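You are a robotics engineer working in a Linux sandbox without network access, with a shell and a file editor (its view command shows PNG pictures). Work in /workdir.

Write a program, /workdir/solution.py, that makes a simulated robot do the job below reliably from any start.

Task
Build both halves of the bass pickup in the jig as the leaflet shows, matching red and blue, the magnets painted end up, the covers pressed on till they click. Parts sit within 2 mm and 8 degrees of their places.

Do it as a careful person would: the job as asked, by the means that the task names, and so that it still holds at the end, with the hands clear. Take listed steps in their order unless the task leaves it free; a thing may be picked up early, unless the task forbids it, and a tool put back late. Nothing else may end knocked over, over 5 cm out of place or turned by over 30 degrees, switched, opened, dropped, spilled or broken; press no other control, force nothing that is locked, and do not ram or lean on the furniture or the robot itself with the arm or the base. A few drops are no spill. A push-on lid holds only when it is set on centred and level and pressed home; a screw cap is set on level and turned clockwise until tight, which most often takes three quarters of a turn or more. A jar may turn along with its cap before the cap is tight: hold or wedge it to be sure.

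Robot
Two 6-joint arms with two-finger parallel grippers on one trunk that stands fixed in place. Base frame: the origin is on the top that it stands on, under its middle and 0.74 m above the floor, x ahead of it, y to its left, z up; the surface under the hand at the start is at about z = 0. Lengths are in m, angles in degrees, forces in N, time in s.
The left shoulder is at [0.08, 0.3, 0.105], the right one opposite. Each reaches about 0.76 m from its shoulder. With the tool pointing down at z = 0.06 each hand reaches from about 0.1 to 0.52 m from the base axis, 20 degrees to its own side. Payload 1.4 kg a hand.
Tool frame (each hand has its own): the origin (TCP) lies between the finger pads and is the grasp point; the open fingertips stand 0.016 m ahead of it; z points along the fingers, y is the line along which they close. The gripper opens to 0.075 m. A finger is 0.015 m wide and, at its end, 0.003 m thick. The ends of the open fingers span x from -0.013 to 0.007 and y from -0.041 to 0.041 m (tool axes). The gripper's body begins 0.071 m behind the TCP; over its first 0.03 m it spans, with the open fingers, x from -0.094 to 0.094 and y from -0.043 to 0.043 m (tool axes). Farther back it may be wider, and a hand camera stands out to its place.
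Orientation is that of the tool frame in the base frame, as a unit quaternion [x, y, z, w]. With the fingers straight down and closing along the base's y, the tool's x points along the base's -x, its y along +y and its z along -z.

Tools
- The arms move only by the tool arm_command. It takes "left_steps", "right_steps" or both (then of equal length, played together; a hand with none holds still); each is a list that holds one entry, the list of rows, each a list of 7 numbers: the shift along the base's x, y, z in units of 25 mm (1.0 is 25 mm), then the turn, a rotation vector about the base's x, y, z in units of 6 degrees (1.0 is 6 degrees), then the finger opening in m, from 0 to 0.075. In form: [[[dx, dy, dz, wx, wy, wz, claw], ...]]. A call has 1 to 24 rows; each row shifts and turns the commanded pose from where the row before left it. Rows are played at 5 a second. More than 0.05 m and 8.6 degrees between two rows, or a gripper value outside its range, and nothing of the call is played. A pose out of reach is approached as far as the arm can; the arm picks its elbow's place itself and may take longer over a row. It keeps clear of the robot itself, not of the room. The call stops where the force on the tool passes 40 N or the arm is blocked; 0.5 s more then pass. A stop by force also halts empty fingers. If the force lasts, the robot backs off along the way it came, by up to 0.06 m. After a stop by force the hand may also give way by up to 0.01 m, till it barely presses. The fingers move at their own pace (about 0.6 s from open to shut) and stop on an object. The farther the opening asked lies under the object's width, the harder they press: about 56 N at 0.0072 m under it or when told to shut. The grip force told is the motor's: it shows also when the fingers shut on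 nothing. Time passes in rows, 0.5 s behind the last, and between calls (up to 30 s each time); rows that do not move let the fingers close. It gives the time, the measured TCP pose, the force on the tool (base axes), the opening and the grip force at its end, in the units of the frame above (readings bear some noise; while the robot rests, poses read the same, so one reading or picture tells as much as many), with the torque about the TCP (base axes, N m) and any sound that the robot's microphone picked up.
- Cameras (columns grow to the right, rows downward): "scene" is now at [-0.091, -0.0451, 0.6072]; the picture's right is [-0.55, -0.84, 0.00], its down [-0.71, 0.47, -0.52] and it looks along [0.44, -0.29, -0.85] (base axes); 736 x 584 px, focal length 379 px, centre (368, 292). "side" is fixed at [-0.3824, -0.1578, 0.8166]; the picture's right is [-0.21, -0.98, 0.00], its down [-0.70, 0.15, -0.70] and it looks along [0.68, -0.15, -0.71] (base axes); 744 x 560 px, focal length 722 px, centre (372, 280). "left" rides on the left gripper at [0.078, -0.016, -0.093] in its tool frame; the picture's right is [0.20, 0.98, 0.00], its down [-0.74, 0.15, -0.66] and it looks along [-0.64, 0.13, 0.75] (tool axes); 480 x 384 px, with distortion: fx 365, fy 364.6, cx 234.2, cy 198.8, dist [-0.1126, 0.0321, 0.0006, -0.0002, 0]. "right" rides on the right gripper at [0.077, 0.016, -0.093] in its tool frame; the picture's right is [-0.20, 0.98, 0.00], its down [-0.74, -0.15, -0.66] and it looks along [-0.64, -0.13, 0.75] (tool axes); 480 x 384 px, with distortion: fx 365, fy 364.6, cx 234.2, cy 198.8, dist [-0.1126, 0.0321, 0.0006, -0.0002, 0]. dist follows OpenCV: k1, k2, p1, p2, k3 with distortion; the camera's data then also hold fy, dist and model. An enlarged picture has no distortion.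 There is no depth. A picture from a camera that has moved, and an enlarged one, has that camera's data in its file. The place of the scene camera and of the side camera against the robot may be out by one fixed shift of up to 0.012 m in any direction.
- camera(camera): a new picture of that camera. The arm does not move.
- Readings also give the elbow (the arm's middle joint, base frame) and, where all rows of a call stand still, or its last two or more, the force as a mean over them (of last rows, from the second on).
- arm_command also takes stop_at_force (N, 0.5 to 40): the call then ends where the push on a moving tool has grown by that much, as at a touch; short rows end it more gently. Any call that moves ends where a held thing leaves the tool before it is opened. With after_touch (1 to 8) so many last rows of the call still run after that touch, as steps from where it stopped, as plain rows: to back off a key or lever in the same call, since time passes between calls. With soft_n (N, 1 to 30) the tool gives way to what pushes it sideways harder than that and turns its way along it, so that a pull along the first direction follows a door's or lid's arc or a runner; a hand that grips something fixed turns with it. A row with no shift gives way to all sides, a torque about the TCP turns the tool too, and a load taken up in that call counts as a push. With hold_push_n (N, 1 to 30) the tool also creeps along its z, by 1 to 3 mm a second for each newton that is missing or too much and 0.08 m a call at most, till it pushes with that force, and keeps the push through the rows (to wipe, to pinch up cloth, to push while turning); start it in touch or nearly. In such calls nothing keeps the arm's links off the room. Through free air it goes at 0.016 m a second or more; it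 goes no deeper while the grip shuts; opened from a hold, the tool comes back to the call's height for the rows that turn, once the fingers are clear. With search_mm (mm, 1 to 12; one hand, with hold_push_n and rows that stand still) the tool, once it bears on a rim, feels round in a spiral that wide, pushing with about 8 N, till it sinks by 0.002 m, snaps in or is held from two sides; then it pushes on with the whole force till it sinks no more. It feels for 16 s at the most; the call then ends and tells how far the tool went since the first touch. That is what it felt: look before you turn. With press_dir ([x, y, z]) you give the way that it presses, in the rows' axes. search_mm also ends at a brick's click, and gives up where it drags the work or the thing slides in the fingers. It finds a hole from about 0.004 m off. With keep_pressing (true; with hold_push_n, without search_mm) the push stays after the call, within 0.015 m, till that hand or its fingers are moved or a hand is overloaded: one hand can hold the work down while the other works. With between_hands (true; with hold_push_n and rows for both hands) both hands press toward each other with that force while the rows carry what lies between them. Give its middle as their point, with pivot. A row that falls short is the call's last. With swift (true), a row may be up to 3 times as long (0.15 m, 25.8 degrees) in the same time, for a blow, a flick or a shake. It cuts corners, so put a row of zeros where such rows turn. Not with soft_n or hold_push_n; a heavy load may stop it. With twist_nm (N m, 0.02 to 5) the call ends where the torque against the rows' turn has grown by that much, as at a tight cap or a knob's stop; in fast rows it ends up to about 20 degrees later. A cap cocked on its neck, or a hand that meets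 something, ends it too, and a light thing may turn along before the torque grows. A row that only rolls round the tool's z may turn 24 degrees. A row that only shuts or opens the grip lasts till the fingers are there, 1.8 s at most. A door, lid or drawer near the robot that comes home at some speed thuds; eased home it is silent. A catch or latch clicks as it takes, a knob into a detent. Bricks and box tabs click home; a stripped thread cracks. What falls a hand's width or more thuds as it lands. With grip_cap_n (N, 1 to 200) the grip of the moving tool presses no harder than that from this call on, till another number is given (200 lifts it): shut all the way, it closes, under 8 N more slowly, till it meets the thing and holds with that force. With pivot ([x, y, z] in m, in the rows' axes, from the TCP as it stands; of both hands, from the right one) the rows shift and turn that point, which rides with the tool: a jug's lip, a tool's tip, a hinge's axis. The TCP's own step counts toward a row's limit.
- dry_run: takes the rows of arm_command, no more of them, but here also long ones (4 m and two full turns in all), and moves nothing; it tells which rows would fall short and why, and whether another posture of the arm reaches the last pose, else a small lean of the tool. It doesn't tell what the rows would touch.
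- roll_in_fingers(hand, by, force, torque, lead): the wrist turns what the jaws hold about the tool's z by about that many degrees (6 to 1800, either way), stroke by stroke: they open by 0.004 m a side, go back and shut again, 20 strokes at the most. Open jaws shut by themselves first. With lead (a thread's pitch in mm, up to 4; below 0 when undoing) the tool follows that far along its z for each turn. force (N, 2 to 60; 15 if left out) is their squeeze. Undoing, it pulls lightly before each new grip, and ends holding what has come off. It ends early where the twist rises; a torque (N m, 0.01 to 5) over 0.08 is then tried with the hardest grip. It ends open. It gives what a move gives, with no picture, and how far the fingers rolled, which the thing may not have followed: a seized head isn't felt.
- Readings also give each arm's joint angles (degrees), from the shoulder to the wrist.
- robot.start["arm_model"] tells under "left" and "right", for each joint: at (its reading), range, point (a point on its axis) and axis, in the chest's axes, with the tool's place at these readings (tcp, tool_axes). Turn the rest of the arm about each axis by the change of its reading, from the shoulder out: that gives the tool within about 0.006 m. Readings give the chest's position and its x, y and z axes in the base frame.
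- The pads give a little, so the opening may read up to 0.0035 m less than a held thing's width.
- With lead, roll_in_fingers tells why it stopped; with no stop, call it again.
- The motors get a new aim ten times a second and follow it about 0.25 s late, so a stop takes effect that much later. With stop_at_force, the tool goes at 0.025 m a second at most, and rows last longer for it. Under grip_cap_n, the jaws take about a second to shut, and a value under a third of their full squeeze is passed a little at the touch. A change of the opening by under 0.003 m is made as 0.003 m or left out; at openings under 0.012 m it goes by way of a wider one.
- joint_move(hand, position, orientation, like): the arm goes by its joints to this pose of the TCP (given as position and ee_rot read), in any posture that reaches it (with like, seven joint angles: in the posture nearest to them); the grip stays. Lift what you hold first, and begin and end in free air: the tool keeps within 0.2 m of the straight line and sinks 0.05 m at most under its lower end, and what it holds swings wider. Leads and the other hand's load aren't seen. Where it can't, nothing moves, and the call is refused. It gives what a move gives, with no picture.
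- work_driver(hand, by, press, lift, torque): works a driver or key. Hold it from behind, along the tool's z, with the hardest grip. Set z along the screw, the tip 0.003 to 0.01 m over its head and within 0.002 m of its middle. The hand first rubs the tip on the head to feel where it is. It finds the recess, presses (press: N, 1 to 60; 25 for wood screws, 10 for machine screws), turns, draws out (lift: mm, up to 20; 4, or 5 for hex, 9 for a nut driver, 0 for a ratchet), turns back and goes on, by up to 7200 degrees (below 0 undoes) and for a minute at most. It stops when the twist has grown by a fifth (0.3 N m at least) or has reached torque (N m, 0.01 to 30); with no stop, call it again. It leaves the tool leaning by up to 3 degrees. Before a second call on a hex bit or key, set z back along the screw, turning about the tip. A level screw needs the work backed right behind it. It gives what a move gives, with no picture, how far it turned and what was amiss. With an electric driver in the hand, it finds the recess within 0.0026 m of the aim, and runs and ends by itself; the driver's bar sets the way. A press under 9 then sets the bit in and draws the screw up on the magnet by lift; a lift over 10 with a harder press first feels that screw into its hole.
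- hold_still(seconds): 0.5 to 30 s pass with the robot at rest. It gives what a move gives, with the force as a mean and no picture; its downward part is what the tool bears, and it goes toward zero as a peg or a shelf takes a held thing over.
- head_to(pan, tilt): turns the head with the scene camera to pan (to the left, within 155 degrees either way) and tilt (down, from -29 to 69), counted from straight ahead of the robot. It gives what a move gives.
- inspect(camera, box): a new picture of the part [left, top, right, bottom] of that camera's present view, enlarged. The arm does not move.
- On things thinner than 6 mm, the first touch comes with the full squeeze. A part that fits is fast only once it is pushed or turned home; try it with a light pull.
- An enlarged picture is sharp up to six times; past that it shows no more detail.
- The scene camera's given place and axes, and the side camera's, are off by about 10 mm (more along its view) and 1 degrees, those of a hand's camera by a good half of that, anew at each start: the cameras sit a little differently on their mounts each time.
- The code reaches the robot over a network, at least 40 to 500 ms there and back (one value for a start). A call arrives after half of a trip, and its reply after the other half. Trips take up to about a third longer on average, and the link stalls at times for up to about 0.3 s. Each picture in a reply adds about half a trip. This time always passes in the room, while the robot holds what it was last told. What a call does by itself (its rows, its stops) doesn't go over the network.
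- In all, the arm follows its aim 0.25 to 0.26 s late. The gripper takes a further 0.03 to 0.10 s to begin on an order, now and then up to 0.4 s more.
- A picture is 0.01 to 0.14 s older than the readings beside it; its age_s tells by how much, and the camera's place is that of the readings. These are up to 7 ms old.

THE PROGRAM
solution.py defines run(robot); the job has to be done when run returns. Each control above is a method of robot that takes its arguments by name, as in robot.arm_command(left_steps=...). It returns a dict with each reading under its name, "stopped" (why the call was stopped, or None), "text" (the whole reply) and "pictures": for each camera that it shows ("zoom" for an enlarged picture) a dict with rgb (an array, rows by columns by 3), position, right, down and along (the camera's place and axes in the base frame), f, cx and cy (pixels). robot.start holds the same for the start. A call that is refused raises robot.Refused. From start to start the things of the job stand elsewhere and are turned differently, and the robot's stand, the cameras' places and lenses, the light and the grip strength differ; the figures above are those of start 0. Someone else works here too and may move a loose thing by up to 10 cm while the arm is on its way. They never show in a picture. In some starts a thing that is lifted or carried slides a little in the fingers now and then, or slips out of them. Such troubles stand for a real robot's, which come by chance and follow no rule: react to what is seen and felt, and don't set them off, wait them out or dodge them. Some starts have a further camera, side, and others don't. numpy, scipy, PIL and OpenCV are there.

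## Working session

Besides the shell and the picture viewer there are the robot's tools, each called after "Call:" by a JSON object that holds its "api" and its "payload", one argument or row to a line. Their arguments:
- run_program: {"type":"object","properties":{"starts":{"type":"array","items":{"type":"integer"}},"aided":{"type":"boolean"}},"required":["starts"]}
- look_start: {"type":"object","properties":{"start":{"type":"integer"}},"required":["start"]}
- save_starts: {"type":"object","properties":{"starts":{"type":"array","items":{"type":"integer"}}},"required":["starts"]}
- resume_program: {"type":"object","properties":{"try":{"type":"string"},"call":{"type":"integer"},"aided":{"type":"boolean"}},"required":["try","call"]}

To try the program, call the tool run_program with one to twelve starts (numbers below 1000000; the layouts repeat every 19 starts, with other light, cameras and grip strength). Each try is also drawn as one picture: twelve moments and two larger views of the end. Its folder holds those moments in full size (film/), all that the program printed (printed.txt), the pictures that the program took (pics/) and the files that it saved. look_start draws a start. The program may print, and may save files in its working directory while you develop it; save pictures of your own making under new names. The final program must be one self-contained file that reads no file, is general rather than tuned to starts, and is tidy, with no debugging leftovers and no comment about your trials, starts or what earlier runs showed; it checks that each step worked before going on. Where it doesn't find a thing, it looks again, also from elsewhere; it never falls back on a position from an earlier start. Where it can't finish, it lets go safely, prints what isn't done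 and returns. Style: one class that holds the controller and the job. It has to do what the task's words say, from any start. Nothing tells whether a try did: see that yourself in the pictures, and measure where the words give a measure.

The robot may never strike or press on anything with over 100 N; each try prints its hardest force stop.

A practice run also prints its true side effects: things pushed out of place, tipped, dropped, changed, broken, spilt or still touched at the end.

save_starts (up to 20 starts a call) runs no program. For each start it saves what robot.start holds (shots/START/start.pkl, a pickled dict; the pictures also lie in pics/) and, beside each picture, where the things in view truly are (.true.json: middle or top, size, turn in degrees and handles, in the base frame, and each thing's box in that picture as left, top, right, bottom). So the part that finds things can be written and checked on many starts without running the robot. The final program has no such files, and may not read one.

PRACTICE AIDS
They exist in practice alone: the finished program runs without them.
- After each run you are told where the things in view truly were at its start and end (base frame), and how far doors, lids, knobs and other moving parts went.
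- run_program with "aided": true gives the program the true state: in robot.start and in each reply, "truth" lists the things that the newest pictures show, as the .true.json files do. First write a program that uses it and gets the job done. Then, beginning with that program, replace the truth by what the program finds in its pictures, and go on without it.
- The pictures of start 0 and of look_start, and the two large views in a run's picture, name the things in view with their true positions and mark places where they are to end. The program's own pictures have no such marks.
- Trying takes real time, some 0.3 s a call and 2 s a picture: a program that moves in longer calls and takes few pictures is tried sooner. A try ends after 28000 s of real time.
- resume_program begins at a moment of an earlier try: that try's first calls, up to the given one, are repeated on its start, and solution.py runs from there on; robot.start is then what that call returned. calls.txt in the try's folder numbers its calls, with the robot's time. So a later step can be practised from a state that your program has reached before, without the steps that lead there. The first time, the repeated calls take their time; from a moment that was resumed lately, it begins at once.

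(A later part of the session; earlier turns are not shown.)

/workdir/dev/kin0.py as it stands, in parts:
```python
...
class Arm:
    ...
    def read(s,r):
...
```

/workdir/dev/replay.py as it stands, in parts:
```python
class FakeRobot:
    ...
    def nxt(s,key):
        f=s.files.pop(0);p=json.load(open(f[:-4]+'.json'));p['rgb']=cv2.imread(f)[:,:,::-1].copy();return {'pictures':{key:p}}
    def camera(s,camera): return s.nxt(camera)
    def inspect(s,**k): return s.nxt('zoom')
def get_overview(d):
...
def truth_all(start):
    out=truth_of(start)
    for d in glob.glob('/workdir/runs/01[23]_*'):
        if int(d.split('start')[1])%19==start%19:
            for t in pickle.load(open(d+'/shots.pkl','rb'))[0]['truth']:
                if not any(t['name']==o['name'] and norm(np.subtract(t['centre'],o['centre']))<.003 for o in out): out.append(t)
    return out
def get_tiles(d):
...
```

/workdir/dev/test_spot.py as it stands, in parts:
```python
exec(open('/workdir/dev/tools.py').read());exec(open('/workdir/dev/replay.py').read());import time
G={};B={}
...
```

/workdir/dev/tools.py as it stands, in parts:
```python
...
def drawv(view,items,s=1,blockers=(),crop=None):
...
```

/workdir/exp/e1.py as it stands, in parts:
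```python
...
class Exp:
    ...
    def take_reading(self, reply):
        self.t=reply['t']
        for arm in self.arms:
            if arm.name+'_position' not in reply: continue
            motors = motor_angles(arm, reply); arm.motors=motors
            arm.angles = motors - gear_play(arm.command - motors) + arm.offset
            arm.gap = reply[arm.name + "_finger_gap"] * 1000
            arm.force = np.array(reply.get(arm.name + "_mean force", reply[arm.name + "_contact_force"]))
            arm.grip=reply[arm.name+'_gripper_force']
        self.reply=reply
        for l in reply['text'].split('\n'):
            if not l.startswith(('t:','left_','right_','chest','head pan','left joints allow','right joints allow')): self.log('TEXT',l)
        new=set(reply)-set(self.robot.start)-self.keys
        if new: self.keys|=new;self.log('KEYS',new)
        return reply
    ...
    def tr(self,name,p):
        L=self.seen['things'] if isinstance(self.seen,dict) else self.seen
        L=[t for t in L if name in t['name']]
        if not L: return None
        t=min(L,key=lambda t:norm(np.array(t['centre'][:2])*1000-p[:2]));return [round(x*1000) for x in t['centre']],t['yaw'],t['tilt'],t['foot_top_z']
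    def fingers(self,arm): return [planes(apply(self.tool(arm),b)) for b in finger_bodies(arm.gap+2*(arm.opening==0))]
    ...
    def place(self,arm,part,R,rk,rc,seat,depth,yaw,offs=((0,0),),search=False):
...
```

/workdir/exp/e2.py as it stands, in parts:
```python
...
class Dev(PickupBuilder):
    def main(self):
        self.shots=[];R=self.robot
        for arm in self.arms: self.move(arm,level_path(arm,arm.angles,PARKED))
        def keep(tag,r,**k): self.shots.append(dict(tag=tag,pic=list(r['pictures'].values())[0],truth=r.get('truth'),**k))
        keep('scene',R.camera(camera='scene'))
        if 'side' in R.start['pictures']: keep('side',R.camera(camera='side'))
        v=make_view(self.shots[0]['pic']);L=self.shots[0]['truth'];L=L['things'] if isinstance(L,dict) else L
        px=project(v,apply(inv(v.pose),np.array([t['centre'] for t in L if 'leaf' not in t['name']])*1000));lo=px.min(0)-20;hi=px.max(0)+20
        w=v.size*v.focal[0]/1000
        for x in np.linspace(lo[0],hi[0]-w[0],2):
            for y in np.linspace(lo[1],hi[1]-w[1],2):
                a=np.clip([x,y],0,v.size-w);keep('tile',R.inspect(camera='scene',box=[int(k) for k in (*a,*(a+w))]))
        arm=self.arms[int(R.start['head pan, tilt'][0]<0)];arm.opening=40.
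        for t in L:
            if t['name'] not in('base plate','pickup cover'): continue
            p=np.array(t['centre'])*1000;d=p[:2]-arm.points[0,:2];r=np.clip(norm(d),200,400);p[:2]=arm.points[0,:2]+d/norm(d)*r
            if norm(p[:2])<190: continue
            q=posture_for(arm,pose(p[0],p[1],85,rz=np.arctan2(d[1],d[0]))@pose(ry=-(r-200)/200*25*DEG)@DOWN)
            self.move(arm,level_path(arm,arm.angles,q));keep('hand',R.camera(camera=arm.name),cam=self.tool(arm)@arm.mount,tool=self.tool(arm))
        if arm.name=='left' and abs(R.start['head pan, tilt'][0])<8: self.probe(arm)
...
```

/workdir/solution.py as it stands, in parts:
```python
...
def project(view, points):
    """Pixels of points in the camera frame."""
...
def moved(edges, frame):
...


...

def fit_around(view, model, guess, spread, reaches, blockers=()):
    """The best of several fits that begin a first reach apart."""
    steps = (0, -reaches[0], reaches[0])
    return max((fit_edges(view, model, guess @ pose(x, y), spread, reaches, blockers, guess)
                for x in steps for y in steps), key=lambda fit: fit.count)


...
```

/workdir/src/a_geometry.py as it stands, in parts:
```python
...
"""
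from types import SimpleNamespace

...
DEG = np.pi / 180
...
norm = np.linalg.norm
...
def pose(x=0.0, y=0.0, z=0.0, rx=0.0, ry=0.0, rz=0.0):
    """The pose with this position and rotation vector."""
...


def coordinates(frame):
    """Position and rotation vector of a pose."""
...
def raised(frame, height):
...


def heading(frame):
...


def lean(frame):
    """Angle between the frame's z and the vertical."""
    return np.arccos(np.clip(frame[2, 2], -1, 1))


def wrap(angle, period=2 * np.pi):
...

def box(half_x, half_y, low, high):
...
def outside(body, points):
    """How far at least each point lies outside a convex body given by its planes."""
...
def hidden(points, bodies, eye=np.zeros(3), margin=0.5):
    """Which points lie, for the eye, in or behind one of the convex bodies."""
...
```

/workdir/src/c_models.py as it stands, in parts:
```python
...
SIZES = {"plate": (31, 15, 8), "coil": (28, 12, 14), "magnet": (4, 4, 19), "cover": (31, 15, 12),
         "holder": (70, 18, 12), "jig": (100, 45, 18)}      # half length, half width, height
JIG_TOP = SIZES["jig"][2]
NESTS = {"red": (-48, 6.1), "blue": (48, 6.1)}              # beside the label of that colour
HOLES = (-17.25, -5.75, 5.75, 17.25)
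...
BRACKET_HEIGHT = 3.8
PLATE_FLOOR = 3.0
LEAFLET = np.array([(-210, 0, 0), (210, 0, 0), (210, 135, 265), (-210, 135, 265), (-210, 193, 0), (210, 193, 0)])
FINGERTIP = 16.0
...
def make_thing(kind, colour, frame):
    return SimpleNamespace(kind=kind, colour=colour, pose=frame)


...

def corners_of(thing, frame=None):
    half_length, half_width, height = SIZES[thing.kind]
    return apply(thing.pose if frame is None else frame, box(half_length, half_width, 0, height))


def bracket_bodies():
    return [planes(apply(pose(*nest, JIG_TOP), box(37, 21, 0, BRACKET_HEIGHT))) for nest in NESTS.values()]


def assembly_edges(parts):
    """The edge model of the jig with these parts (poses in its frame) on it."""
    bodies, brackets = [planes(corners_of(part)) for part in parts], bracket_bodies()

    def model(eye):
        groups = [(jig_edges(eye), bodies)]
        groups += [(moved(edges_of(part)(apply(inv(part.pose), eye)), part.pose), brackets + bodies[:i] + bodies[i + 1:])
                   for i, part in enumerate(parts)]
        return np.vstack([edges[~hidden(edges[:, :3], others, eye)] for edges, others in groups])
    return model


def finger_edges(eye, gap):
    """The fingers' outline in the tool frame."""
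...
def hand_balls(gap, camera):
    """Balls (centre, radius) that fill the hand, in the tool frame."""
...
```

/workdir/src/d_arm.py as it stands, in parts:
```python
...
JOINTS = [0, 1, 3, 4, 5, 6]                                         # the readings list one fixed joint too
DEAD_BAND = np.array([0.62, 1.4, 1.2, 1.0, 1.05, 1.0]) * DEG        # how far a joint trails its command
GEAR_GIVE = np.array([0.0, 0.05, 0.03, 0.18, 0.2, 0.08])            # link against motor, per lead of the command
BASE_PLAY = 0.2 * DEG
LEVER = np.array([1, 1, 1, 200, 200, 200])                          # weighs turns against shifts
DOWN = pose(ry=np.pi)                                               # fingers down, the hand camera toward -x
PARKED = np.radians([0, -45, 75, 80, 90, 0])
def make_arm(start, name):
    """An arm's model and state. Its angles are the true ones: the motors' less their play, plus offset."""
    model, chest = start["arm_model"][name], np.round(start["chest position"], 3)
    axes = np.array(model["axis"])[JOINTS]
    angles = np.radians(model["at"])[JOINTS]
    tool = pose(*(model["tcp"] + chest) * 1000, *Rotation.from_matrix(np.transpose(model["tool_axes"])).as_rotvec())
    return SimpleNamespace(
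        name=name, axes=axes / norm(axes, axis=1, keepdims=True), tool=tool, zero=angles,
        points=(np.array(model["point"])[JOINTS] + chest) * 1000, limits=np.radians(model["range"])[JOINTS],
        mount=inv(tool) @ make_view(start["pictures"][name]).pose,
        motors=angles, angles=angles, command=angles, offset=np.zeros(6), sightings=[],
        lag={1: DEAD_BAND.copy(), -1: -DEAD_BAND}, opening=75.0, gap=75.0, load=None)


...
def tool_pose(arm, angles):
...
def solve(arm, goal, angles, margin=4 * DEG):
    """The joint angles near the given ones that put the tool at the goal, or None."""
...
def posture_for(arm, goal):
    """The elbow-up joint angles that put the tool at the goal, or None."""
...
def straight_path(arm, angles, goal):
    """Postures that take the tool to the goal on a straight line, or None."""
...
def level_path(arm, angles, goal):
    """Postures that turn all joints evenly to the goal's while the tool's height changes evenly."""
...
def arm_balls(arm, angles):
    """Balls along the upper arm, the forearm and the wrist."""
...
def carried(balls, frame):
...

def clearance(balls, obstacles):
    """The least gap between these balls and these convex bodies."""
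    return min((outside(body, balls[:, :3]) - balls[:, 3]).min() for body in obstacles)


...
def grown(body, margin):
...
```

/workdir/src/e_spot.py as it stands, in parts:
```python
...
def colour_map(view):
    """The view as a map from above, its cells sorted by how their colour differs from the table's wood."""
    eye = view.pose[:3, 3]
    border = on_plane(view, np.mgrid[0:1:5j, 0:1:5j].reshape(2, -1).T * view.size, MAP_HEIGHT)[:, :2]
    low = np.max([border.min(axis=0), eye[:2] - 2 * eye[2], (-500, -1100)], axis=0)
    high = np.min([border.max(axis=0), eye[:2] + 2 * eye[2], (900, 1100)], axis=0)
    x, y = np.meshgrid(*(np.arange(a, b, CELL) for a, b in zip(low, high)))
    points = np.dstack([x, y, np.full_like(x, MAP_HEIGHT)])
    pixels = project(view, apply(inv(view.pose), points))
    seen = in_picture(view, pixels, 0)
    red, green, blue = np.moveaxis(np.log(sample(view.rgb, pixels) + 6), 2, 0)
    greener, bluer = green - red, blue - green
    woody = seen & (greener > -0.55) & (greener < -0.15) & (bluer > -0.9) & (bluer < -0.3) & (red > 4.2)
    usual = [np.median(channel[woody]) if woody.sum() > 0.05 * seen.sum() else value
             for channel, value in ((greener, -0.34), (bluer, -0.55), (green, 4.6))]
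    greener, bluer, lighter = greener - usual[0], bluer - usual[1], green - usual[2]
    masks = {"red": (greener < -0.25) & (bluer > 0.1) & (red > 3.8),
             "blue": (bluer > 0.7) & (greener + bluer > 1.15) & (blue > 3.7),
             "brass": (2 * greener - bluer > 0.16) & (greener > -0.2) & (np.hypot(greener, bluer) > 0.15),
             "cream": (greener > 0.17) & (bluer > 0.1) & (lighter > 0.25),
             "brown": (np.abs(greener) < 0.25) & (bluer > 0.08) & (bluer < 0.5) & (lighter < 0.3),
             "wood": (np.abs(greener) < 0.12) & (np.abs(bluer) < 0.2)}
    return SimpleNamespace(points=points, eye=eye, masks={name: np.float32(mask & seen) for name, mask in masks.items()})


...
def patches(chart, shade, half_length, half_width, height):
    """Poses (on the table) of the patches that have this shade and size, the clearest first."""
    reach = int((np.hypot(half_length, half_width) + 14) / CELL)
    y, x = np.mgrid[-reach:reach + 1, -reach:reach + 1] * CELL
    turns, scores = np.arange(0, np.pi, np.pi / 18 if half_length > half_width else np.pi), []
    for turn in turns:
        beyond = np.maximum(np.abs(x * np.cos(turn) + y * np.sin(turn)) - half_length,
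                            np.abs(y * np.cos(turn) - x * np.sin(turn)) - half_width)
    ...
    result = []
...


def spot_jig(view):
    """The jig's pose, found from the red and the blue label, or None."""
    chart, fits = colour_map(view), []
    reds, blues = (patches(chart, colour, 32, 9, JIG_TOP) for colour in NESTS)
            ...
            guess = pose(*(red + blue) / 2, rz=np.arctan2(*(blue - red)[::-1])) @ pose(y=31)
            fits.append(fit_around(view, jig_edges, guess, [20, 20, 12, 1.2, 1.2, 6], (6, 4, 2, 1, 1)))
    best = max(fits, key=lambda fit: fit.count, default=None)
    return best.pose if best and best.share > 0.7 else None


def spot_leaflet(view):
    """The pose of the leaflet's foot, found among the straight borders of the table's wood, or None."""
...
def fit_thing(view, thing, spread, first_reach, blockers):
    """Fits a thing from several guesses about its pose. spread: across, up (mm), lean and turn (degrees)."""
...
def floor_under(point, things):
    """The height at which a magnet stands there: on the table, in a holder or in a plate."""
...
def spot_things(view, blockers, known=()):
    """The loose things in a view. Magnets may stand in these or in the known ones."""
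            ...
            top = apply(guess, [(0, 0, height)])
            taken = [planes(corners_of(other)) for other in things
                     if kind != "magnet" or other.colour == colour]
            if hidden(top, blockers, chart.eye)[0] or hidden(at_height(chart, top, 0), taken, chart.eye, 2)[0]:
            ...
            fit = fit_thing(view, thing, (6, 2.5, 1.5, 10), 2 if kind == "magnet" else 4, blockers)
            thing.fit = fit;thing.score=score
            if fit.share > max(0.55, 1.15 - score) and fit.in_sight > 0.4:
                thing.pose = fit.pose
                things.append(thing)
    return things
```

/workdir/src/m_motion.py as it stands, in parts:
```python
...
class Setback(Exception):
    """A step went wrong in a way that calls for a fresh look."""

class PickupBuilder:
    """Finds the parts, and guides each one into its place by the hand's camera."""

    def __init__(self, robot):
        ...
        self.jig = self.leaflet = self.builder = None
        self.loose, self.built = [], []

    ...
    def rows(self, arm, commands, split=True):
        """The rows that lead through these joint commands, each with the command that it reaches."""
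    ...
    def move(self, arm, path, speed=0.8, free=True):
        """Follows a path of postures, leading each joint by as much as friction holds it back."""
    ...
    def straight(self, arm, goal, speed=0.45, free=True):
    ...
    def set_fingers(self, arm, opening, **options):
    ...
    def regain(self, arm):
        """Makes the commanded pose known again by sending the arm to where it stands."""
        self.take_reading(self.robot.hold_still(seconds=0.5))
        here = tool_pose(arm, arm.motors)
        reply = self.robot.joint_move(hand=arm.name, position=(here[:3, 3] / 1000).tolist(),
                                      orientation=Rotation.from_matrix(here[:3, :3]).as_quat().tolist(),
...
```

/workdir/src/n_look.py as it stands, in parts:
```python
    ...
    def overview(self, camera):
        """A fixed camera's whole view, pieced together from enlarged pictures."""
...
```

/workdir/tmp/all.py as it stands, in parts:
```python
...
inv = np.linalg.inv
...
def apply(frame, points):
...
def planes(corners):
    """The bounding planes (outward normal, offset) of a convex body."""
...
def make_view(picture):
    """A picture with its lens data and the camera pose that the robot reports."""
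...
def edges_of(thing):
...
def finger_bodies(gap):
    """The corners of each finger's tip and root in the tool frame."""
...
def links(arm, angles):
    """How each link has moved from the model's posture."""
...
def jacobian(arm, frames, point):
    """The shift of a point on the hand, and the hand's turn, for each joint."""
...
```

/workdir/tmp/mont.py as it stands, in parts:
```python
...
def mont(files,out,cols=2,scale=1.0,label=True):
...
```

View /workdir/tmp/a.png

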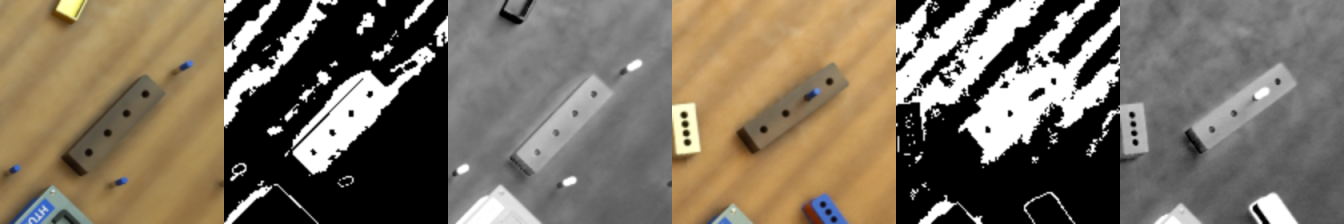

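```bash
cd /workdir && python3 - <<'E'
s=open('src/e_spot.py').read()
s=s.replace('''green - usual[2]
''','''green - usual[2]
    woody = 1.0 * (seen & (np.abs(greener) < 0.12) & (np.abs(bluer) < 0.2))
    greener, bluer, lighter = (channel - cv2.blur(channel * woody, (90, 90)) / (cv2.blur(woody, (90, 90)) + 0.02)
                               for channel in (greener, bluer, lighter))
''')
s=s.replace("(bluer > 0.08) & (bluer < 0.5) & (lighter < 0.3)","(bluer > 0.06) & (bluer < 0.5) & (lighter < 0)")
open('src/e_spot.py','w').write(s)
E
python3 dev/test_spot.py | cut -c1-150 > tmp/o.txt &
cat > tmp/t.py <<'E'
exec(open('/workdir/dev/tools.py').read());exec(open('/workdir/dev/replay.py').read());import time
ims=[]
for d in sorted(glob.glob('runs/012_*')):
    for s in pickle.load(open(d+'/shots.pkl','rb')):
        if s['tag']!='hand': continue
        v=make_view(s['pic']);v.pose=s['cam'];t=time.time()
        bl=[planes(apply(s['tool'],b)) for b in finger_bodies(40)]
        th=spot_things(v,bl);im=drawv(v,[(inv(v.pose)@t.pose,edges_of(t)) for t in th],.7)
        cv2.putText(im,' '.join('%s%.1f/%.1f'%(t.kind[:3],t.score,t.fit.share) for t in th),(2,12),0,.36,(255,255,255));ims.append(im)
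print(time.time()-t)
mont(ims[:20],'tmp/a.png',5)
E
python3 tmp/t.py; wait; grep -v "BAD 0  MISSED \[\]" tmp/o.txt
```

```text
0.6908853054046631
20 [-16. 224.  -3.]   spread 4.1 BAD 2  hol0.96(185,-60)  cov0.71(399,124) MISSED []
32 [120. 194.  -2.]   spread 5.2 BAD 1  hol0.93(81,36) MISSED []
38 [ 10. 214.   1.]   spread 6.6 BAD 1  hol0.90(118,-98) MISSED []
39 [-22. 214.  -1.]   spread 1.6 BAD 1  hol0.93(163,-28) MISSED []
46 [-79. 252.   5.]   spread 2.7 BAD 1 bmag1.00(53,169) MISSED []
51 [121. 195.  -2.]   spread 2.0 BAD 1  hol0.93(98,36) MISSED []
holder good [[0.48 0.53 0.53 0.66 0.68 0.69]
 [0.9  0.9  0.82 0.96 0.77 0.93]] bad [[0.71 0.73 0.74 0.75 0.75]
 [0.93 0.93 0.93 0.9  0.96]]
cover good [[0.54 0.64 0.64 0.65 0.66 0.67]
 [0.84 0.88 0.93 0.82 0.8  0.7 ]] bad [[0.55]
 [0.71]]
coil good [[0.66 0.75 0.75 0.76 0.77 0.77]
 [0.95 0.99 0.99 1.   1.   1.  ]] bad []
plate good [[0.69 0.75 0.79 0.79 0.79 0.81]
 [0.93 0.83 0.99 0.84 0.95 1.  ]] bad []
magnet good [[0.56 0.59 0.59 0.59 0.6  0.6 ]
 [0.95 0.86 0.93 1.   0.95 0.95]] bad [[0.85]
 [1.  ]]
```

View /workdir/tmp/a.png

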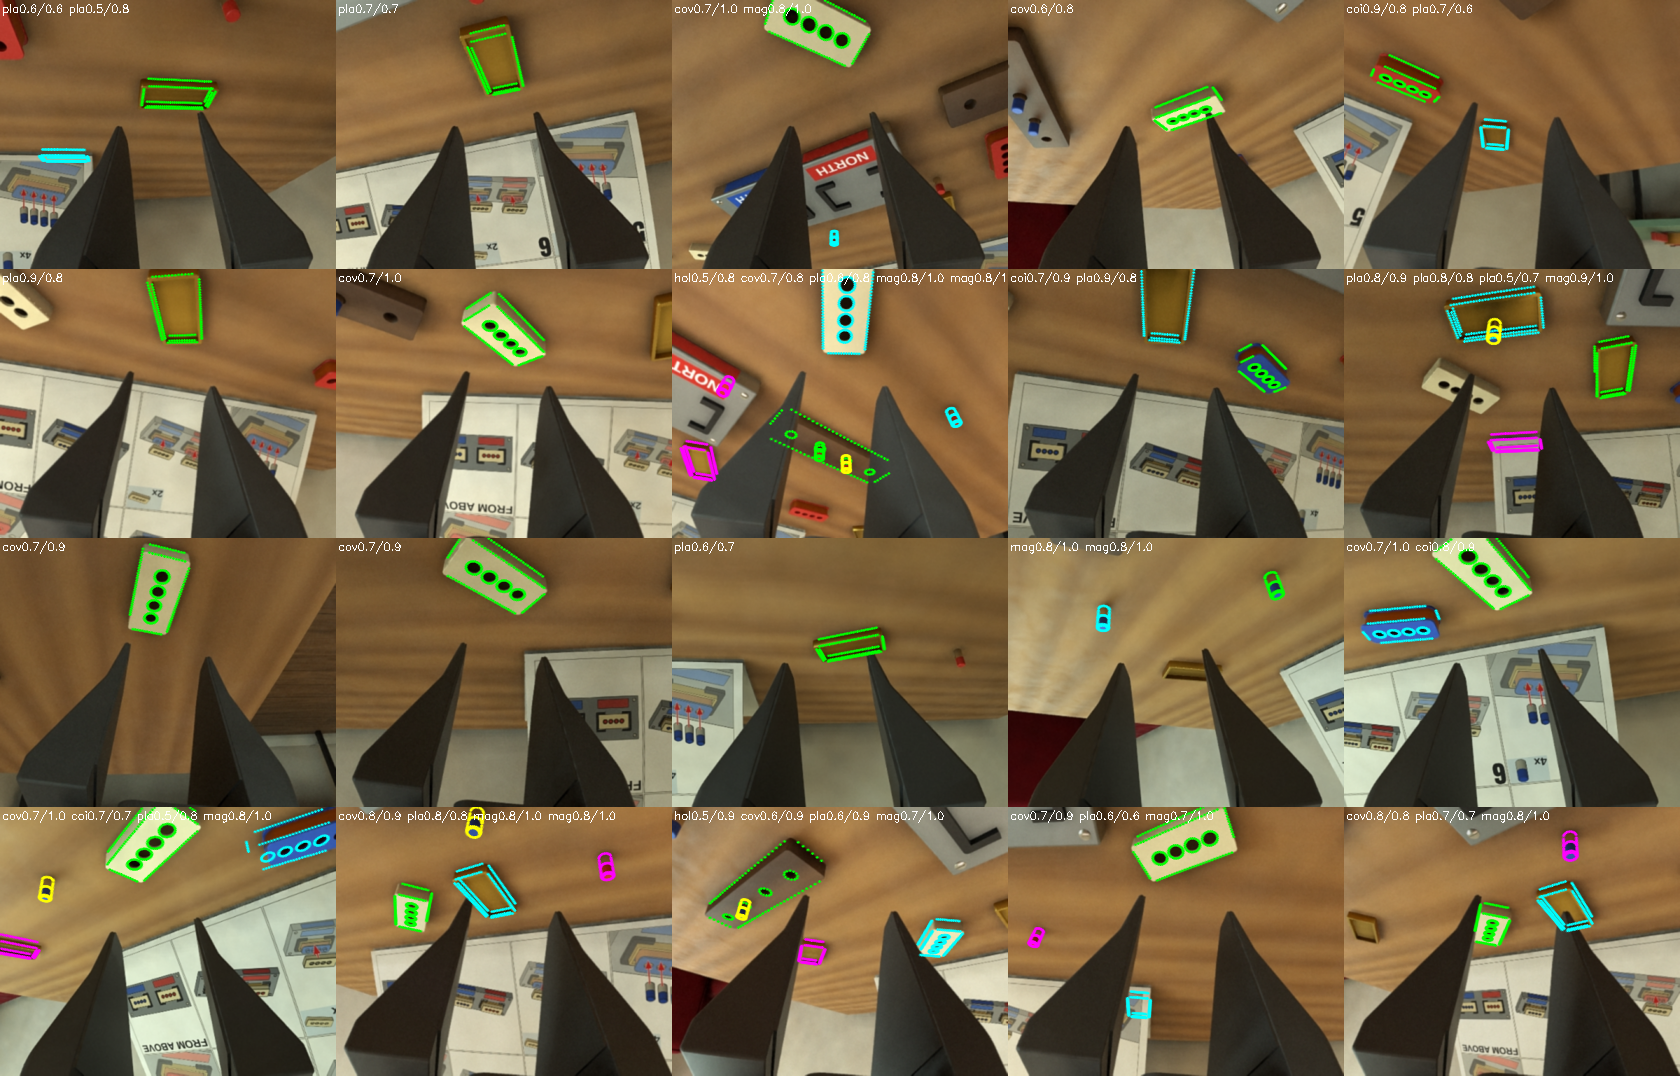

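```bash
cd /workdir && cat > tmp/t.py <<'E'
exec(open('/workdir/dev/tools.py').read())
S,M,A=pickle.load(open('runs/011_start15/shots.pkl','rb'));arm=A[0];X=[];Y=[]
for m in M:
    fr=links(arm,m['m1']);J=jacobian(arm,fr,(fr[-1]@arm.tool)[:3,3]);J[:3]/=1000
    X.append(-(inv(J.T)*(m['c1']-m['m1']))[:3]);Y.append(m['force'])
X=np.vstack(X);Y=np.concatenate(Y);k=np.linalg.lstsq(X,Y,rcond=None)[0];print(k,(X@k-Y).std(),Y.std())
E
python3 tmp/t.py; cut -c1-400 runs/011_start15/calls.txt | sed -n '3,4p'
```

```text
[ 3.63 12.95  8.55  7.14 49.46  1.17] 0.7769458502491882 0.9742913869049763
3 9.4 s arm_command
4 9.7 s camera
```

```bash
cd /workdir && python3 - <<'E'
s=open('src/e_spot.py').read()
s=s.replace('''def spot_jig(view):
    """The jig's pose, found from the red and the blue label, or None."""
    chart, fits = colour_map(view), []''','''def spot_jig(view, model):
    """The jig's pose, found from the red and the blue label, or None."""
    chart, fits = colour_map(view), []''').replace("fit_around(view, jig_edges, guess","fit_around(view, model, guess").replace("best.share > 0.7 else","best.share > 0.6 else")
s=s.replace('''            thing.fit = fit;thing.score=score
''','').replace('''                thing.pose = fit.pose
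''','''                thing.pose, thing.trust = levelled(fit.pose, guess[2, 3]), fit.share + score
''').replace('''"""Poses (on the table) of the patches that have this shade and size, the clearest first."""''','''"""Pose on the table and clearness of each patch of this shade and size."""''')
open('src/e_spot.py','w').write(s)
s=open('src/a_geometry.py').read()
s=s.replace('''def lean(frame):''','''def levelled(frame, height=None):
    return pose(*frame[:2, 3], frame[2, 3] if height is None else height, rz=heading(frame))


def lean(frame):''')
open('src/a_geometry.py','w').write(s)
s=open('src/c_models.py').read()
s=s.replace("colour=colour, pose=frame)","colour=colour, pose=frame, trust=2.0)")
s=s.replace('''def bracket_bodies():
    return [planes(apply(pose(*nest, JIG_TOP), box(37, 21, 0, BRACKET_HEIGHT))) for nest in NESTS.values()]
''','''def body_of(thing, frame=np.eye(4)):
    return planes(apply(frame, corners_of(thing)))


def bracket_bodies(jig=np.eye(4)):
    return [planes(apply(jig @ pose(x + side, y, JIG_TOP), box(10, 21, 0, BRACKET_HEIGHT)))
            for x, y in NESTS.values() for side in (-27, 27)]
''').replace('''def corners_of(thing, frame=None):
    half_length, half_width, height = SIZES[thing.kind]
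    return apply(thing.pose if frame is None else frame, box''','''def corners_of(thing):
    half_length, half_width, height = SIZES[thing.kind]
    return apply(thing.pose, box''').replace("[planes(corners_of(part)) for part in parts]","[body_of(part) for part in parts]")
s+='''

def part_balls(kind):
    """Points round a part's underside, as balls without a radius."""
    half_length, half_width, _ = SIZES[kind]
    return np.array([(x, y, 0, 0) for x in np.linspace(-half_length, half_length, 7) for y in (-half_width, half_width)])
'''
open('src/c_models.py','w').write(s)
s=open('src/e_spot.py').read().replace('''[planes(corners_of(other)) for other in things
                     if kind''','''[body_of(other) for other in things if kind''');open('src/e_spot.py','w').write(s)
s=open('src/d_arm.py').read()
s=s.replace('''    return SimpleNamespace(
        name=name,''','''    lens = make_view(start["pictures"][name])
    return SimpleNamespace(
        name=name,''').replace('''mount=inv(tool) @ make_view(start["pictures"][name]).pose,''','''lens=lens, mount=inv(tool) @ lens.pose,''').replace("gap=75.0, load=None)","gap=75.0, load=None, hold=None)")
s=s.replace('''def clearance(balls''','''def balls_at(arm, angles, gap):
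    """Balls that fill the arm and its hand in that posture."""
    return np.vstack([arm_balls(arm, angles), carried(hand_balls(gap, arm.mount[:3, 3]), tool_pose(arm, angles))])


def clearance(balls''')
open('src/d_arm.py','w').write(s)
E
cat > src/f_grasp.py <<'E'


# ---------------------------------------------------------------- ways to take a part

TIP_HEIGHTS = {"plate": 2.5, "coil": 7.0, "magnet": 11.0, "cover": 4.0}     # of the fingertips over the underside
ENTRY_DEPTHS = {"plate": BRACKET_HEIGHT, "coil": 5.0, "magnet": 14.0, "cover": 9.0}
CARRY_HEIGHT = 52.0
RELAY_COST = 60.0


def grasps(thing):
    """The ways to take a thing: its pose in the tool frame, its width between the pads, the opening, and a cost.

    With a plain one the thing can go straight into the jig; the others serve to bring it nearer.
    """
    half_length, half_width, _ = SIZES[thing.kind]
    round_one = thing.kind == "magnet"
    for turn in range(0, 360, 15 if round_one else 90):
        lengthwise = not round_one and turn % 180 == 90
        width = 2 * (half_length if lengthwise else half_width)
        for shift in (0,) if round_one else (0, -7) if lengthwise else (0, -6, 6, -19, 19):
            for tilt in (0, 10, -10, 18, -20, 27, -30, 35, 41, 46, 50):
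                tips = TIP_HEIGHTS[thing.kind] + (0 if round_one else 6 * np.sin(abs(tilt) * DEG))
                tool = pose(rz=turn * DEG) @ pose(shift, 0, tips, ry=-tilt * DEG) @ pose(1, 0, FINGERTIP) @ DOWN
                for play in (22, 12):
                    yield SimpleNamespace(hold=inv(tool), width=width, opening=min(width + play, 75),
                                          plain=-10 <= tilt <= 18 and abs(shift) < 8 and not lengthwise,
                                          cost=0.6 * abs(tilt) + abs(shift) + 15 * lengthwise + (22 - play) / 2)


def seat_pose(seat, jig):
    """Where a part belongs, given the jig's pose."""
    return jig @ (seat.offset if seat.base is None else seat.base.pose @ seat.offset)


def turned_like(kind, frame, other):
    """Of the poses that are the same for this kind of part, the one that is turned most like the other."""
    turn = heading(inv(frame) @ other)
    return frame @ pose(rz=turn if kind == "magnet" else turn - wrap(turn, np.pi))
E
cat >> src/m_motion.py <<'E'

    def nudge(self, arm, frame, goal, tolerance, **options):
        """Takes a frame that rides on the hand toward the goal by the shoulder and the wrist, which step finest.

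        A joint stays still if its share of the way is within its tolerance. Returns whether any moved.
        """
        scale = np.array([1, 1, 1, 30])
        slope = jacobian(arm, links(arm, arm.angles), frame[:3, 3])[np.ix_([0, 1, 2, 5], FINE_JOINTS)] * scale[:, None]
        miss = np.r_[goal[:3, 3] - frame[:3, 3], coordinates(goal @ inv(frame))[5]] * scale
        turns = np.linalg.solve(slope, miss)
        turns[np.abs(turns) * norm(slope, axis=0) < tolerance] = 0
        if turns.any():
            self.move(arm, [arm.angles + np.eye(6)[:, FINE_JOINTS] @ turns], **options)
        return turns.any()

    def settle(self, arm, goal, tolerance=0.8):
        """Brings the tool to the goal on a straight line, and then closer than friction would leave it."""
        self.straight(arm, goal, 0.4)
        for _ in range(4):
            if not self.nudge(arm, self.tool(arm), goal, tolerance):
                break

    def rise(self, arm, height):
        """Lifts the tool straight up, by that much if the arm reaches."""
        paths = (straight_path(arm, arm.angles, raised(self.tool(arm), share * height)) for share in (1, 0.8, 0.6, 0.4))
        self.move(arm, next(filter(None, paths), [arm.angles - np.eye(6)[1] * height / 600]), 0.5)
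E
sed -i 's|^DEAD_BAND = |FINE_JOINTS = [1, 3, 4, 5]\nDEAD_BAND = |' src/d_arm.py
sed -i 's|self.loose, self.built = \[\], \[\]|self.loose, self.built, self.tabletop, self.shunned = [], [], [], []\n        self.corrections = {"scene": np.eye(4), "side": np.eye(4)}|' src/m_motion.py
cat >> src/n_look.py <<'E'

    def look(self, arm, point=None, span=None):
        """The hand camera's view; given a point, enlarged to that span round it."""
        camera, lens = self.tool(arm) @ arm.mount, arm.lens
        if point is None:
            picture = self.robot.camera(camera=arm.name)["pictures"][arm.name]
        else:
            seen = apply(inv(camera), point)
            half = lens.size / 2 * min(1, span * lens.focal[0] / max(seen[2], 1) / lens.size[0])
            middle = np.clip(project(lens, seen), half, lens.size - half)
            area = np.r_[middle - half, middle + half].round().astype(int).tolist()
            picture = self.robot.inspect(camera=arm.name, box=area)["pictures"]["zoom"]
        view = make_view(picture)
        view.pose = camera
        return view

    def look_at(self, arm, thing, margin):
        return self.look(arm, corners_of(thing).mean(axis=0), 2 * max(SIZES[thing.kind][0], 9) + 2 * margin)

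    def fingers(self, arm):
        squeeze = 2.0 if arm.opening == 0 else 0.0
        return [planes(apply(self.tool(arm), corners)) for corners in finger_bodies(arm.gap + squeeze)]

    def fixed_views(self):
        """Views from the head and the side, each set right by where it shows the jig."""
        pan, tilt = self.robot.start["head pan, tilt"]
        for arm in self.arms:
            self.park(arm)
        for camera, turn in (("scene", 0), ("side", 0), ("scene", -50), ("scene", 50)):
            if camera not in self.robot.start["pictures"]:
                continue
            self.robot.head_to(pan=float(pan + turn), tilt=68.0 if turn else float(tilt))
            view = self.overview(camera)
            seen = spot_jig(view, assembly_edges(self.built))
            if seen is not None:
                self.jig = levelled(seen, 0) if self.jig is None else self.jig
                self.corrections[camera] = inv(view.pose) @ self.jig @ inv(seen) @ view.pose
            view.pose = view.pose @ self.corrections[camera]
            if self.jig is not None:
                self.leaflet = spot_leaflet(view) if self.leaflet is None else self.leaflet
                yield view, self.trunk

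    def hand_views(self):
        """Views from both hands as they sweep over the table round the jig."""
        for arm in self.arms:
            for radius, way in ((170, 1), (340, -1)):
                for bearing in np.radians(np.arange(-140, 141, 28)) * way:
                    tool = pose(*arm.points[0, :2], 130, rz=bearing) @ pose(radius, ry=-radius / 4000) @ DOWN
                    if norm(tool[:2, 3] - self.jig[:2, 3]) < 480:
                        self.engage(arm)
                        arm.opening = 75.0
                        if self.travel(arm, tool):
                            yield self.look(arm), self.fingers(arm) + self.trunk

    def note(self, view, blockers):
        """Adds the loose things in a view to those that are known."""
        printed = [planes(apply(self.jig, box(*SIZES["jig"][:2], 0, JIG_TOP + 5)))]
        printed += [grown(body_of(part, self.jig), 2) for part in self.built]
        printed += [] if self.leaflet is None else [grown(planes(apply(self.leaflet, LEAFLET)), 16)]
        for thing in spot_things(view, blockers + printed, self.loose):
            if not any(other.kind == thing.kind and norm(other.pose[:2, 3] - thing.pose[:2, 3]) < 18
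                       for other in self.loose):
                self.loose.append(thing)
                self.tabletop.append(thing.pose[:2, 3])

    def search(self, wanted):
        """Forgets where the loose things lay and looks round until it finds a wanted one."""
        self.loose = []
        for views in (self.fixed_views, self.hand_views):
            for view, blockers in views():
                self.note(view, blockers)
                if any(map(wanted, self.loose)):
                    return
            if self.jig is None:
                raise Failure("the jig is nowhere to be seen")
        raise Failure("the part is nowhere to be seen")

    def find_mount(self, arm):
        """Measures where the camera sits on the hand from how it sees the fingers."""
        view = self.look(arm)
        fit = fit_around(view, lambda eye: finger_edges(eye, arm.gap), self.tool(arm),
                         [5, 5, 5, 0.4, 0.4, 0.4], (5, 3, 2, 1, 1))
        if fit.share > 0.5:
            arm.mount = inv(fit.pose) @ view.pose

    def sight_jig(self, arm):
        """Finds the joint offsets with which all of the arm's views show the jig level and in one place."""
        view = self.look(arm)
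        fit = fit_around(view, assembly_edges(self.built), self.jig, [20, 20, 10, 4, 4, 6], (10, 6, 4, 3, 2, 1, 1),
                         self.fingers(arm))
        if fit.share < 0.7:
            return
        arm.sightings.append((arm.angles - arm.offset, arm.mount @ inv(view.pose) @ fit.pose))
        spread = np.r_[np.radians([0.5, 0.7, 0.7, 1.5, 1.5, 2]), np.multiply([3, 3, 0.6 * DEG], 1 + 9 * (arm is self.builder))]

        def jig_for(values):
            return self.jig @ pose(values[6], values[7], rz=values[8])

        def misses(values):
            seen = [coordinates(inv(jig_for(values)) @ tool_pose(arm, angles + values[:6]) @ jig) * LEVER / 0.75
                    for angles, jig in arm.sightings]
            return np.concatenate([values / spread, *seen])

        values = least_squares(misses, np.r_[arm.offset, 0, 0, 0], x_scale="jac").x
        arm.angles, arm.offset = arm.angles + values[:6] - arm.offset, values[:6]
        if arm is self.builder:
            shift, self.jig = jig_for(values) @ inv(self.jig), jig_for(values)
            self.leaflet = None if self.leaflet is None else shift @ self.leaflet
            for thing in self.loose:
                thing.pose = shift @ thing.pose

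    def calibrate(self, arm):
        """Shows the jig to the hand's camera from two sides."""
        outward = self.jig[:2, 3] - arm.points[0, :2]
        short = max(0, norm(outward) - 350)
        for turn in (-40, 40, -20, 20, 0):
            tool = (pose(*self.jig[:2, 3], 115, rz=np.arctan2(outward[1], outward[0]))
                    @ pose(-short, ry=-short / 1200) @ pose(rz=turn * DEG / (1 + short / 60)) @ DOWN)
            arm.opening = 75.0
            if len(arm.sightings) < 2 and self.travel(arm, tool):
                if not arm.sightings:
                    self.find_mount(arm)
                self.sight_jig(arm)

    def relocate(self, arm, thing, doubt):
        """Measures a loose thing that lies within the doubt of where it is noted."""
        view = self.look_at(arm, thing, 10 + 2 * doubt)
        blockers = self.fingers(arm)
        fit = fit_thing(view, thing, (2 * doubt, 2, 1, 5), doubt, blockers)
        if fit.share < 0.55:
            raise Setback(f"the {thing.kind} is not where it was")
        thing.pose = levelled(fit.pose)

    def measure_hold(self, arm, view=None, doubt=1.5):
        """Measures how the load sits in the fingers."""
        load = arm.load
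        load.pose = self.tool(arm) @ arm.hold
        view = self.look_at(arm, load, 4 + doubt) if view is None or load.kind == "magnet" else view
        fit = fit_thing(view, load, (doubt, doubt, doubt, 1), doubt, self.fingers(arm))
        if fit.share < 0.35:
            raise Setback(f"the {load.kind} is not in the fingers as it was")
        load.pose, arm.hold = fit.pose, inv(self.tool(arm)) @ fit.pose

    def measure_jig(self, arm, view, jig, newcomer, thorough=False):
        """The jig's pose in a close view, part of which the newcomer may hide."""
        fit = (fit_around if thorough else fit_edges)(view, assembly_edges(self.built), jig, [4, 4, 2, 0.6, 0.6, 1],
                                                      (3, 2, 1, 0.5), self.fingers(arm) + [body_of(newcomer)])
        if fit.share < 0.55:
            if thorough:
                raise Setback("the jig is not to be made out")
            return self.measure_jig(arm, view, jig, newcomer, True)
        return fit.pose

    def measure_seated(self, view, jig, part, blockers):
        """Fits a part that sits in the jig, and notes its pose if it is clear. Returns how clear it is."""
        blockers = blockers + bracket_bodies(jig) + [body_of(other, jig) for other in self.built if other is not part]
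        spread = [0.7, 0.7, 0.1, 0.2, 0.2, 0.05 if part.kind == "magnet" else 1]
        fit = fit_edges(view, edges_of(part), jig @ part.pose, spread, (1.2, 0.7, 0.4), blockers)
        if fit.share > 0.75 and fit.count > 25:
            part.pose = levelled(inv(jig) @ fit.pose, part.pose[2, 3])
        return fit.share
E
cat > src/o_plan.py <<'E'

    # ------------------------------------------------------------ planning

    def jig_bodies(self):
        slab = planes(apply(self.jig, box(*SIZES["jig"][:2], 0, JIG_TOP)))
        return [slab, *bracket_bodies(self.jig), *(body_of(part, self.jig) for part in self.built)]

    def tall_obstacles(self, arm):
        """The robot's other parts, the leaflet and the wall behind it, each with a margin."""
        other = self.arms[arm is self.arms[0]]
        bodies = [grown(body, 4) for body in self.trunk] + [grown(planes(balls_at(other, PARKED, 75)[:, :3]), 45)]
        if self.leaflet is not None:
            bodies += [grown(planes(apply(self.leaflet, LEAFLET)), 10),
                       planes(apply(self.leaflet @ pose(y=700), box(2000, 500, -500, 1500)))]
        return bodies

    def obstacles(self, arm, without=None):
        return (self.tall_obstacles(arm) + self.jig_bodies()
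                + [body_of(thing) for thing in self.loose if thing is not without])

    def room_at(self, arm, tool, gap, obstacles, lift=CARRY_HEIGHT):
        """The clearance on the way straight down to a tool pose; below zero if the arm can't go that way."""
        low = posture_for(arm, tool)
        high = None if low is None else solve(arm, raised(tool, lift), low)
        if high is None:
            return -1.0
        balls = np.vstack([balls_at(arm, low + share * (high - low), gap) for share in (0, 0.2, 1)])
        return min(clearance(balls, obstacles), np.abs(arm.limits - low[:, None]).min() / DEG / 2)

    def approach(self, seat, hold, obstacles):
        """The pose in which a part that is held so goes best into its seat, or None."""
        turns = (0, 180, 20, -20, 160, -160) if seat.kind == "magnet" else (0, 180)
        options = []
        for turn in turns:
            goal = seat_pose(seat, self.jig) @ pose(rz=turn * DEG)
            room = self.room_at(self.builder, goal @ inv(hold), 45, obstacles, ENTRY_DEPTHS[seat.kind] + 25)
            options.append((min(room, 12) - (turn % 180 > 0), goal))
        room, goal = max(options, key=lambda option: option[0])
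        return goal if room > 3 else None

    def plans(self, thing, seat, arms):
        """The ways to take a thing, the best first. A direct one lets it go into the seat as it is held."""
        obstacles = {arm.name: self.obstacles(arm, thing) for arm in arms}
        tall, queue = self.tall_obstacles(self.builder), []
        for grasp in grasps(thing):
            for arm in arms:
                direct = grasp.plain and arm is self.builder and seat is not None
                cost = grasp.cost + RELAY_COST * (not direct) + 20 * (arm is not self.builder)
                heapq.heappush(queue, (cost, len(queue), False, SimpleNamespace(**vars(grasp), arm=arm, direct=direct)))
        while queue:
            cost, order, checked, plan = heapq.heappop(queue)
            if checked:
                yield plan
                continue
            tool = thing.pose @ inv(plan.hold)
            room = self.room_at(plan.arm, tool, plan.opening, obstacles[plan.arm.name])
            if room > 1:
                if plan.direct and self.approach(seat, plan.hold, tall) is None:
                    plan.direct, cost = False, cost + RELAY_COST
                cost += 80 * sum(norm(coordinates(inv(tool) @ failed) * LEVER) < 45 for failed in self.shunned)
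                heapq.heappush(queue, (cost + 100 / min(room, 15), order, True, plan))

    def free_spots(self, arm, seat):
        """Poses in which the arm can set its load down so that the builder can take it well, the nearest first."""
        load, obstacles = arm.load, self.obstacles(arm)
        table = planes(np.vstack([self.tabletop, (0, 0), *(other.points[0, :2] for other in self.arms)]))
        places = np.mgrid[0:600:20, -700:700:20, 5:6].reshape(3, -1).T
        room = np.min([outside(body, places) for body in obstacles], axis=0) - SIZES[load.kind][0]
        reach = norm(places[:, :2] - self.builder.points[0, :2], axis=1)
        cost = (norm(places - self.tool(arm)[:3, 3], axis=1) / 10 + np.abs(reach - 300) / 5 - np.minimum(room, 45)
                + 3 * np.maximum(outside(table, places[:, :2]) + 25, 0))
        usable = (room > 15) & (reach > 170) & (reach < 430) & (outside(table, places[:, :2]) < 0)
        for x, y, _ in places[usable][np.argsort(cost[usable])][:60]:
            bearing = np.arctan2(y - arm.points[0, 1], x - arm.points[0, 0])
            for turn in np.radians([0, 30, -30, 60, -60, 90, -90]):
                goal = pose(x, y, rz=bearing + turn - heading(inv(arm.hold) @ DOWN))
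                if self.room_at(arm, goal @ inv(arm.hold), arm.gap + 16, obstacles) > 5:
                    plan = next(self.plans(make_thing(load.kind, load.colour, goal), seat, [self.builder]), None)
                    if plan and (plan.direct or seat is None):
                        yield goal

    def routes(self, arm, goal):
        """Paths to a posture that keep clear of everything known, the shortest first."""
        start, obstacles = arm.angles, self.obstacles(arm)

        def room(angles):
            balls = balls_at(arm, angles, max(arm.gap, arm.opening))
            if arm.load is not None:
                balls = np.vstack([balls, carried(part_balls(arm.load.kind), tool_pose(arm, angles) @ arm.hold)])
            return clearance(balls, obstacles)

        def swung(posture, like):
            return np.r_[like[0], posture[1:5], like[5]]

        shapes = [posture_for(arm, pose(*arm.points[0, :2] + (radius, 0), height) @ DOWN)
                  for radius, height in ((320, 90), (230, 90), (300, 150), (160, 130))] + [PARKED]
        middle = (start + goal) / 2
        detours = [[]] + [[swung(shape, like)] for shape in shapes[:-1] for like in (middle, goal, start)]
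        detours += [[swung(shape, start * roll), swung(shape, goal * roll)]
                    for shape in shapes for roll in (np.ones(6), np.arange(6) < 5)]
        least = min(room(start), room(goal))
        for needed in (min(8, least - 1), min(0, least - 3)):
            for stops in detours:
                path = [step for a, b in zip([start, *stops], [*stops, goal]) for step in level_path(arm, a, b)]
                if all(room(angles) > needed for angles in path):
                    yield path

    def reaches(self, arm, path):
        """Whether the robot would follow these postures to the end."""
        commands = [path[i] - arm.offset for i in np.unique(np.linspace(0, len(path) - 1, 24).round().astype(int))]
        steps = [[row for row, _ in self.rows(arm, commands, split=False)]]
        return "fall short" not in self.robot.dry_run(**{arm.name + "_steps": steps})["text"]

    def travel(self, arm, tool, descent=0.0):
        """Takes the tool to a pose from which it can go down that far. Returns whether there was a way."""
        goal = posture_for(arm, tool)
        down = None if goal is None else straight_path(arm, goal, raised(tool, -descent))
        for path in islice(self.routes(arm, goal), 4) if down else ():
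            if self.reaches(arm, path + down):
                self.move(arm, path)
                return True
        return False

    def park(self, arm):
        if np.abs(arm.angles - PARKED).max() > 8 * DEG:
            path = None if self.jig is None else next(self.routes(arm, PARKED), None)
            self.move(arm, path or level_path(arm, arm.angles, PARKED))

    def engage(self, arm):
        """Gets an arm ready to work, with the other one out of its way."""
        self.park(self.arms[arm is self.arms[0]])
        if not arm.sightings:
            self.calibrate(arm)
E
cat > src/p_job.py <<'E'

    # ------------------------------------------------------------ handling parts

    def hover(self, thing, seat):
        """Brings an open hand over a thing, and returns the plan for taking it."""
        for plan in islice(self.plans(thing, seat, self.arms), 30):
            self.engage(plan.arm)
            plan.arm.opening = float(plan.opening)
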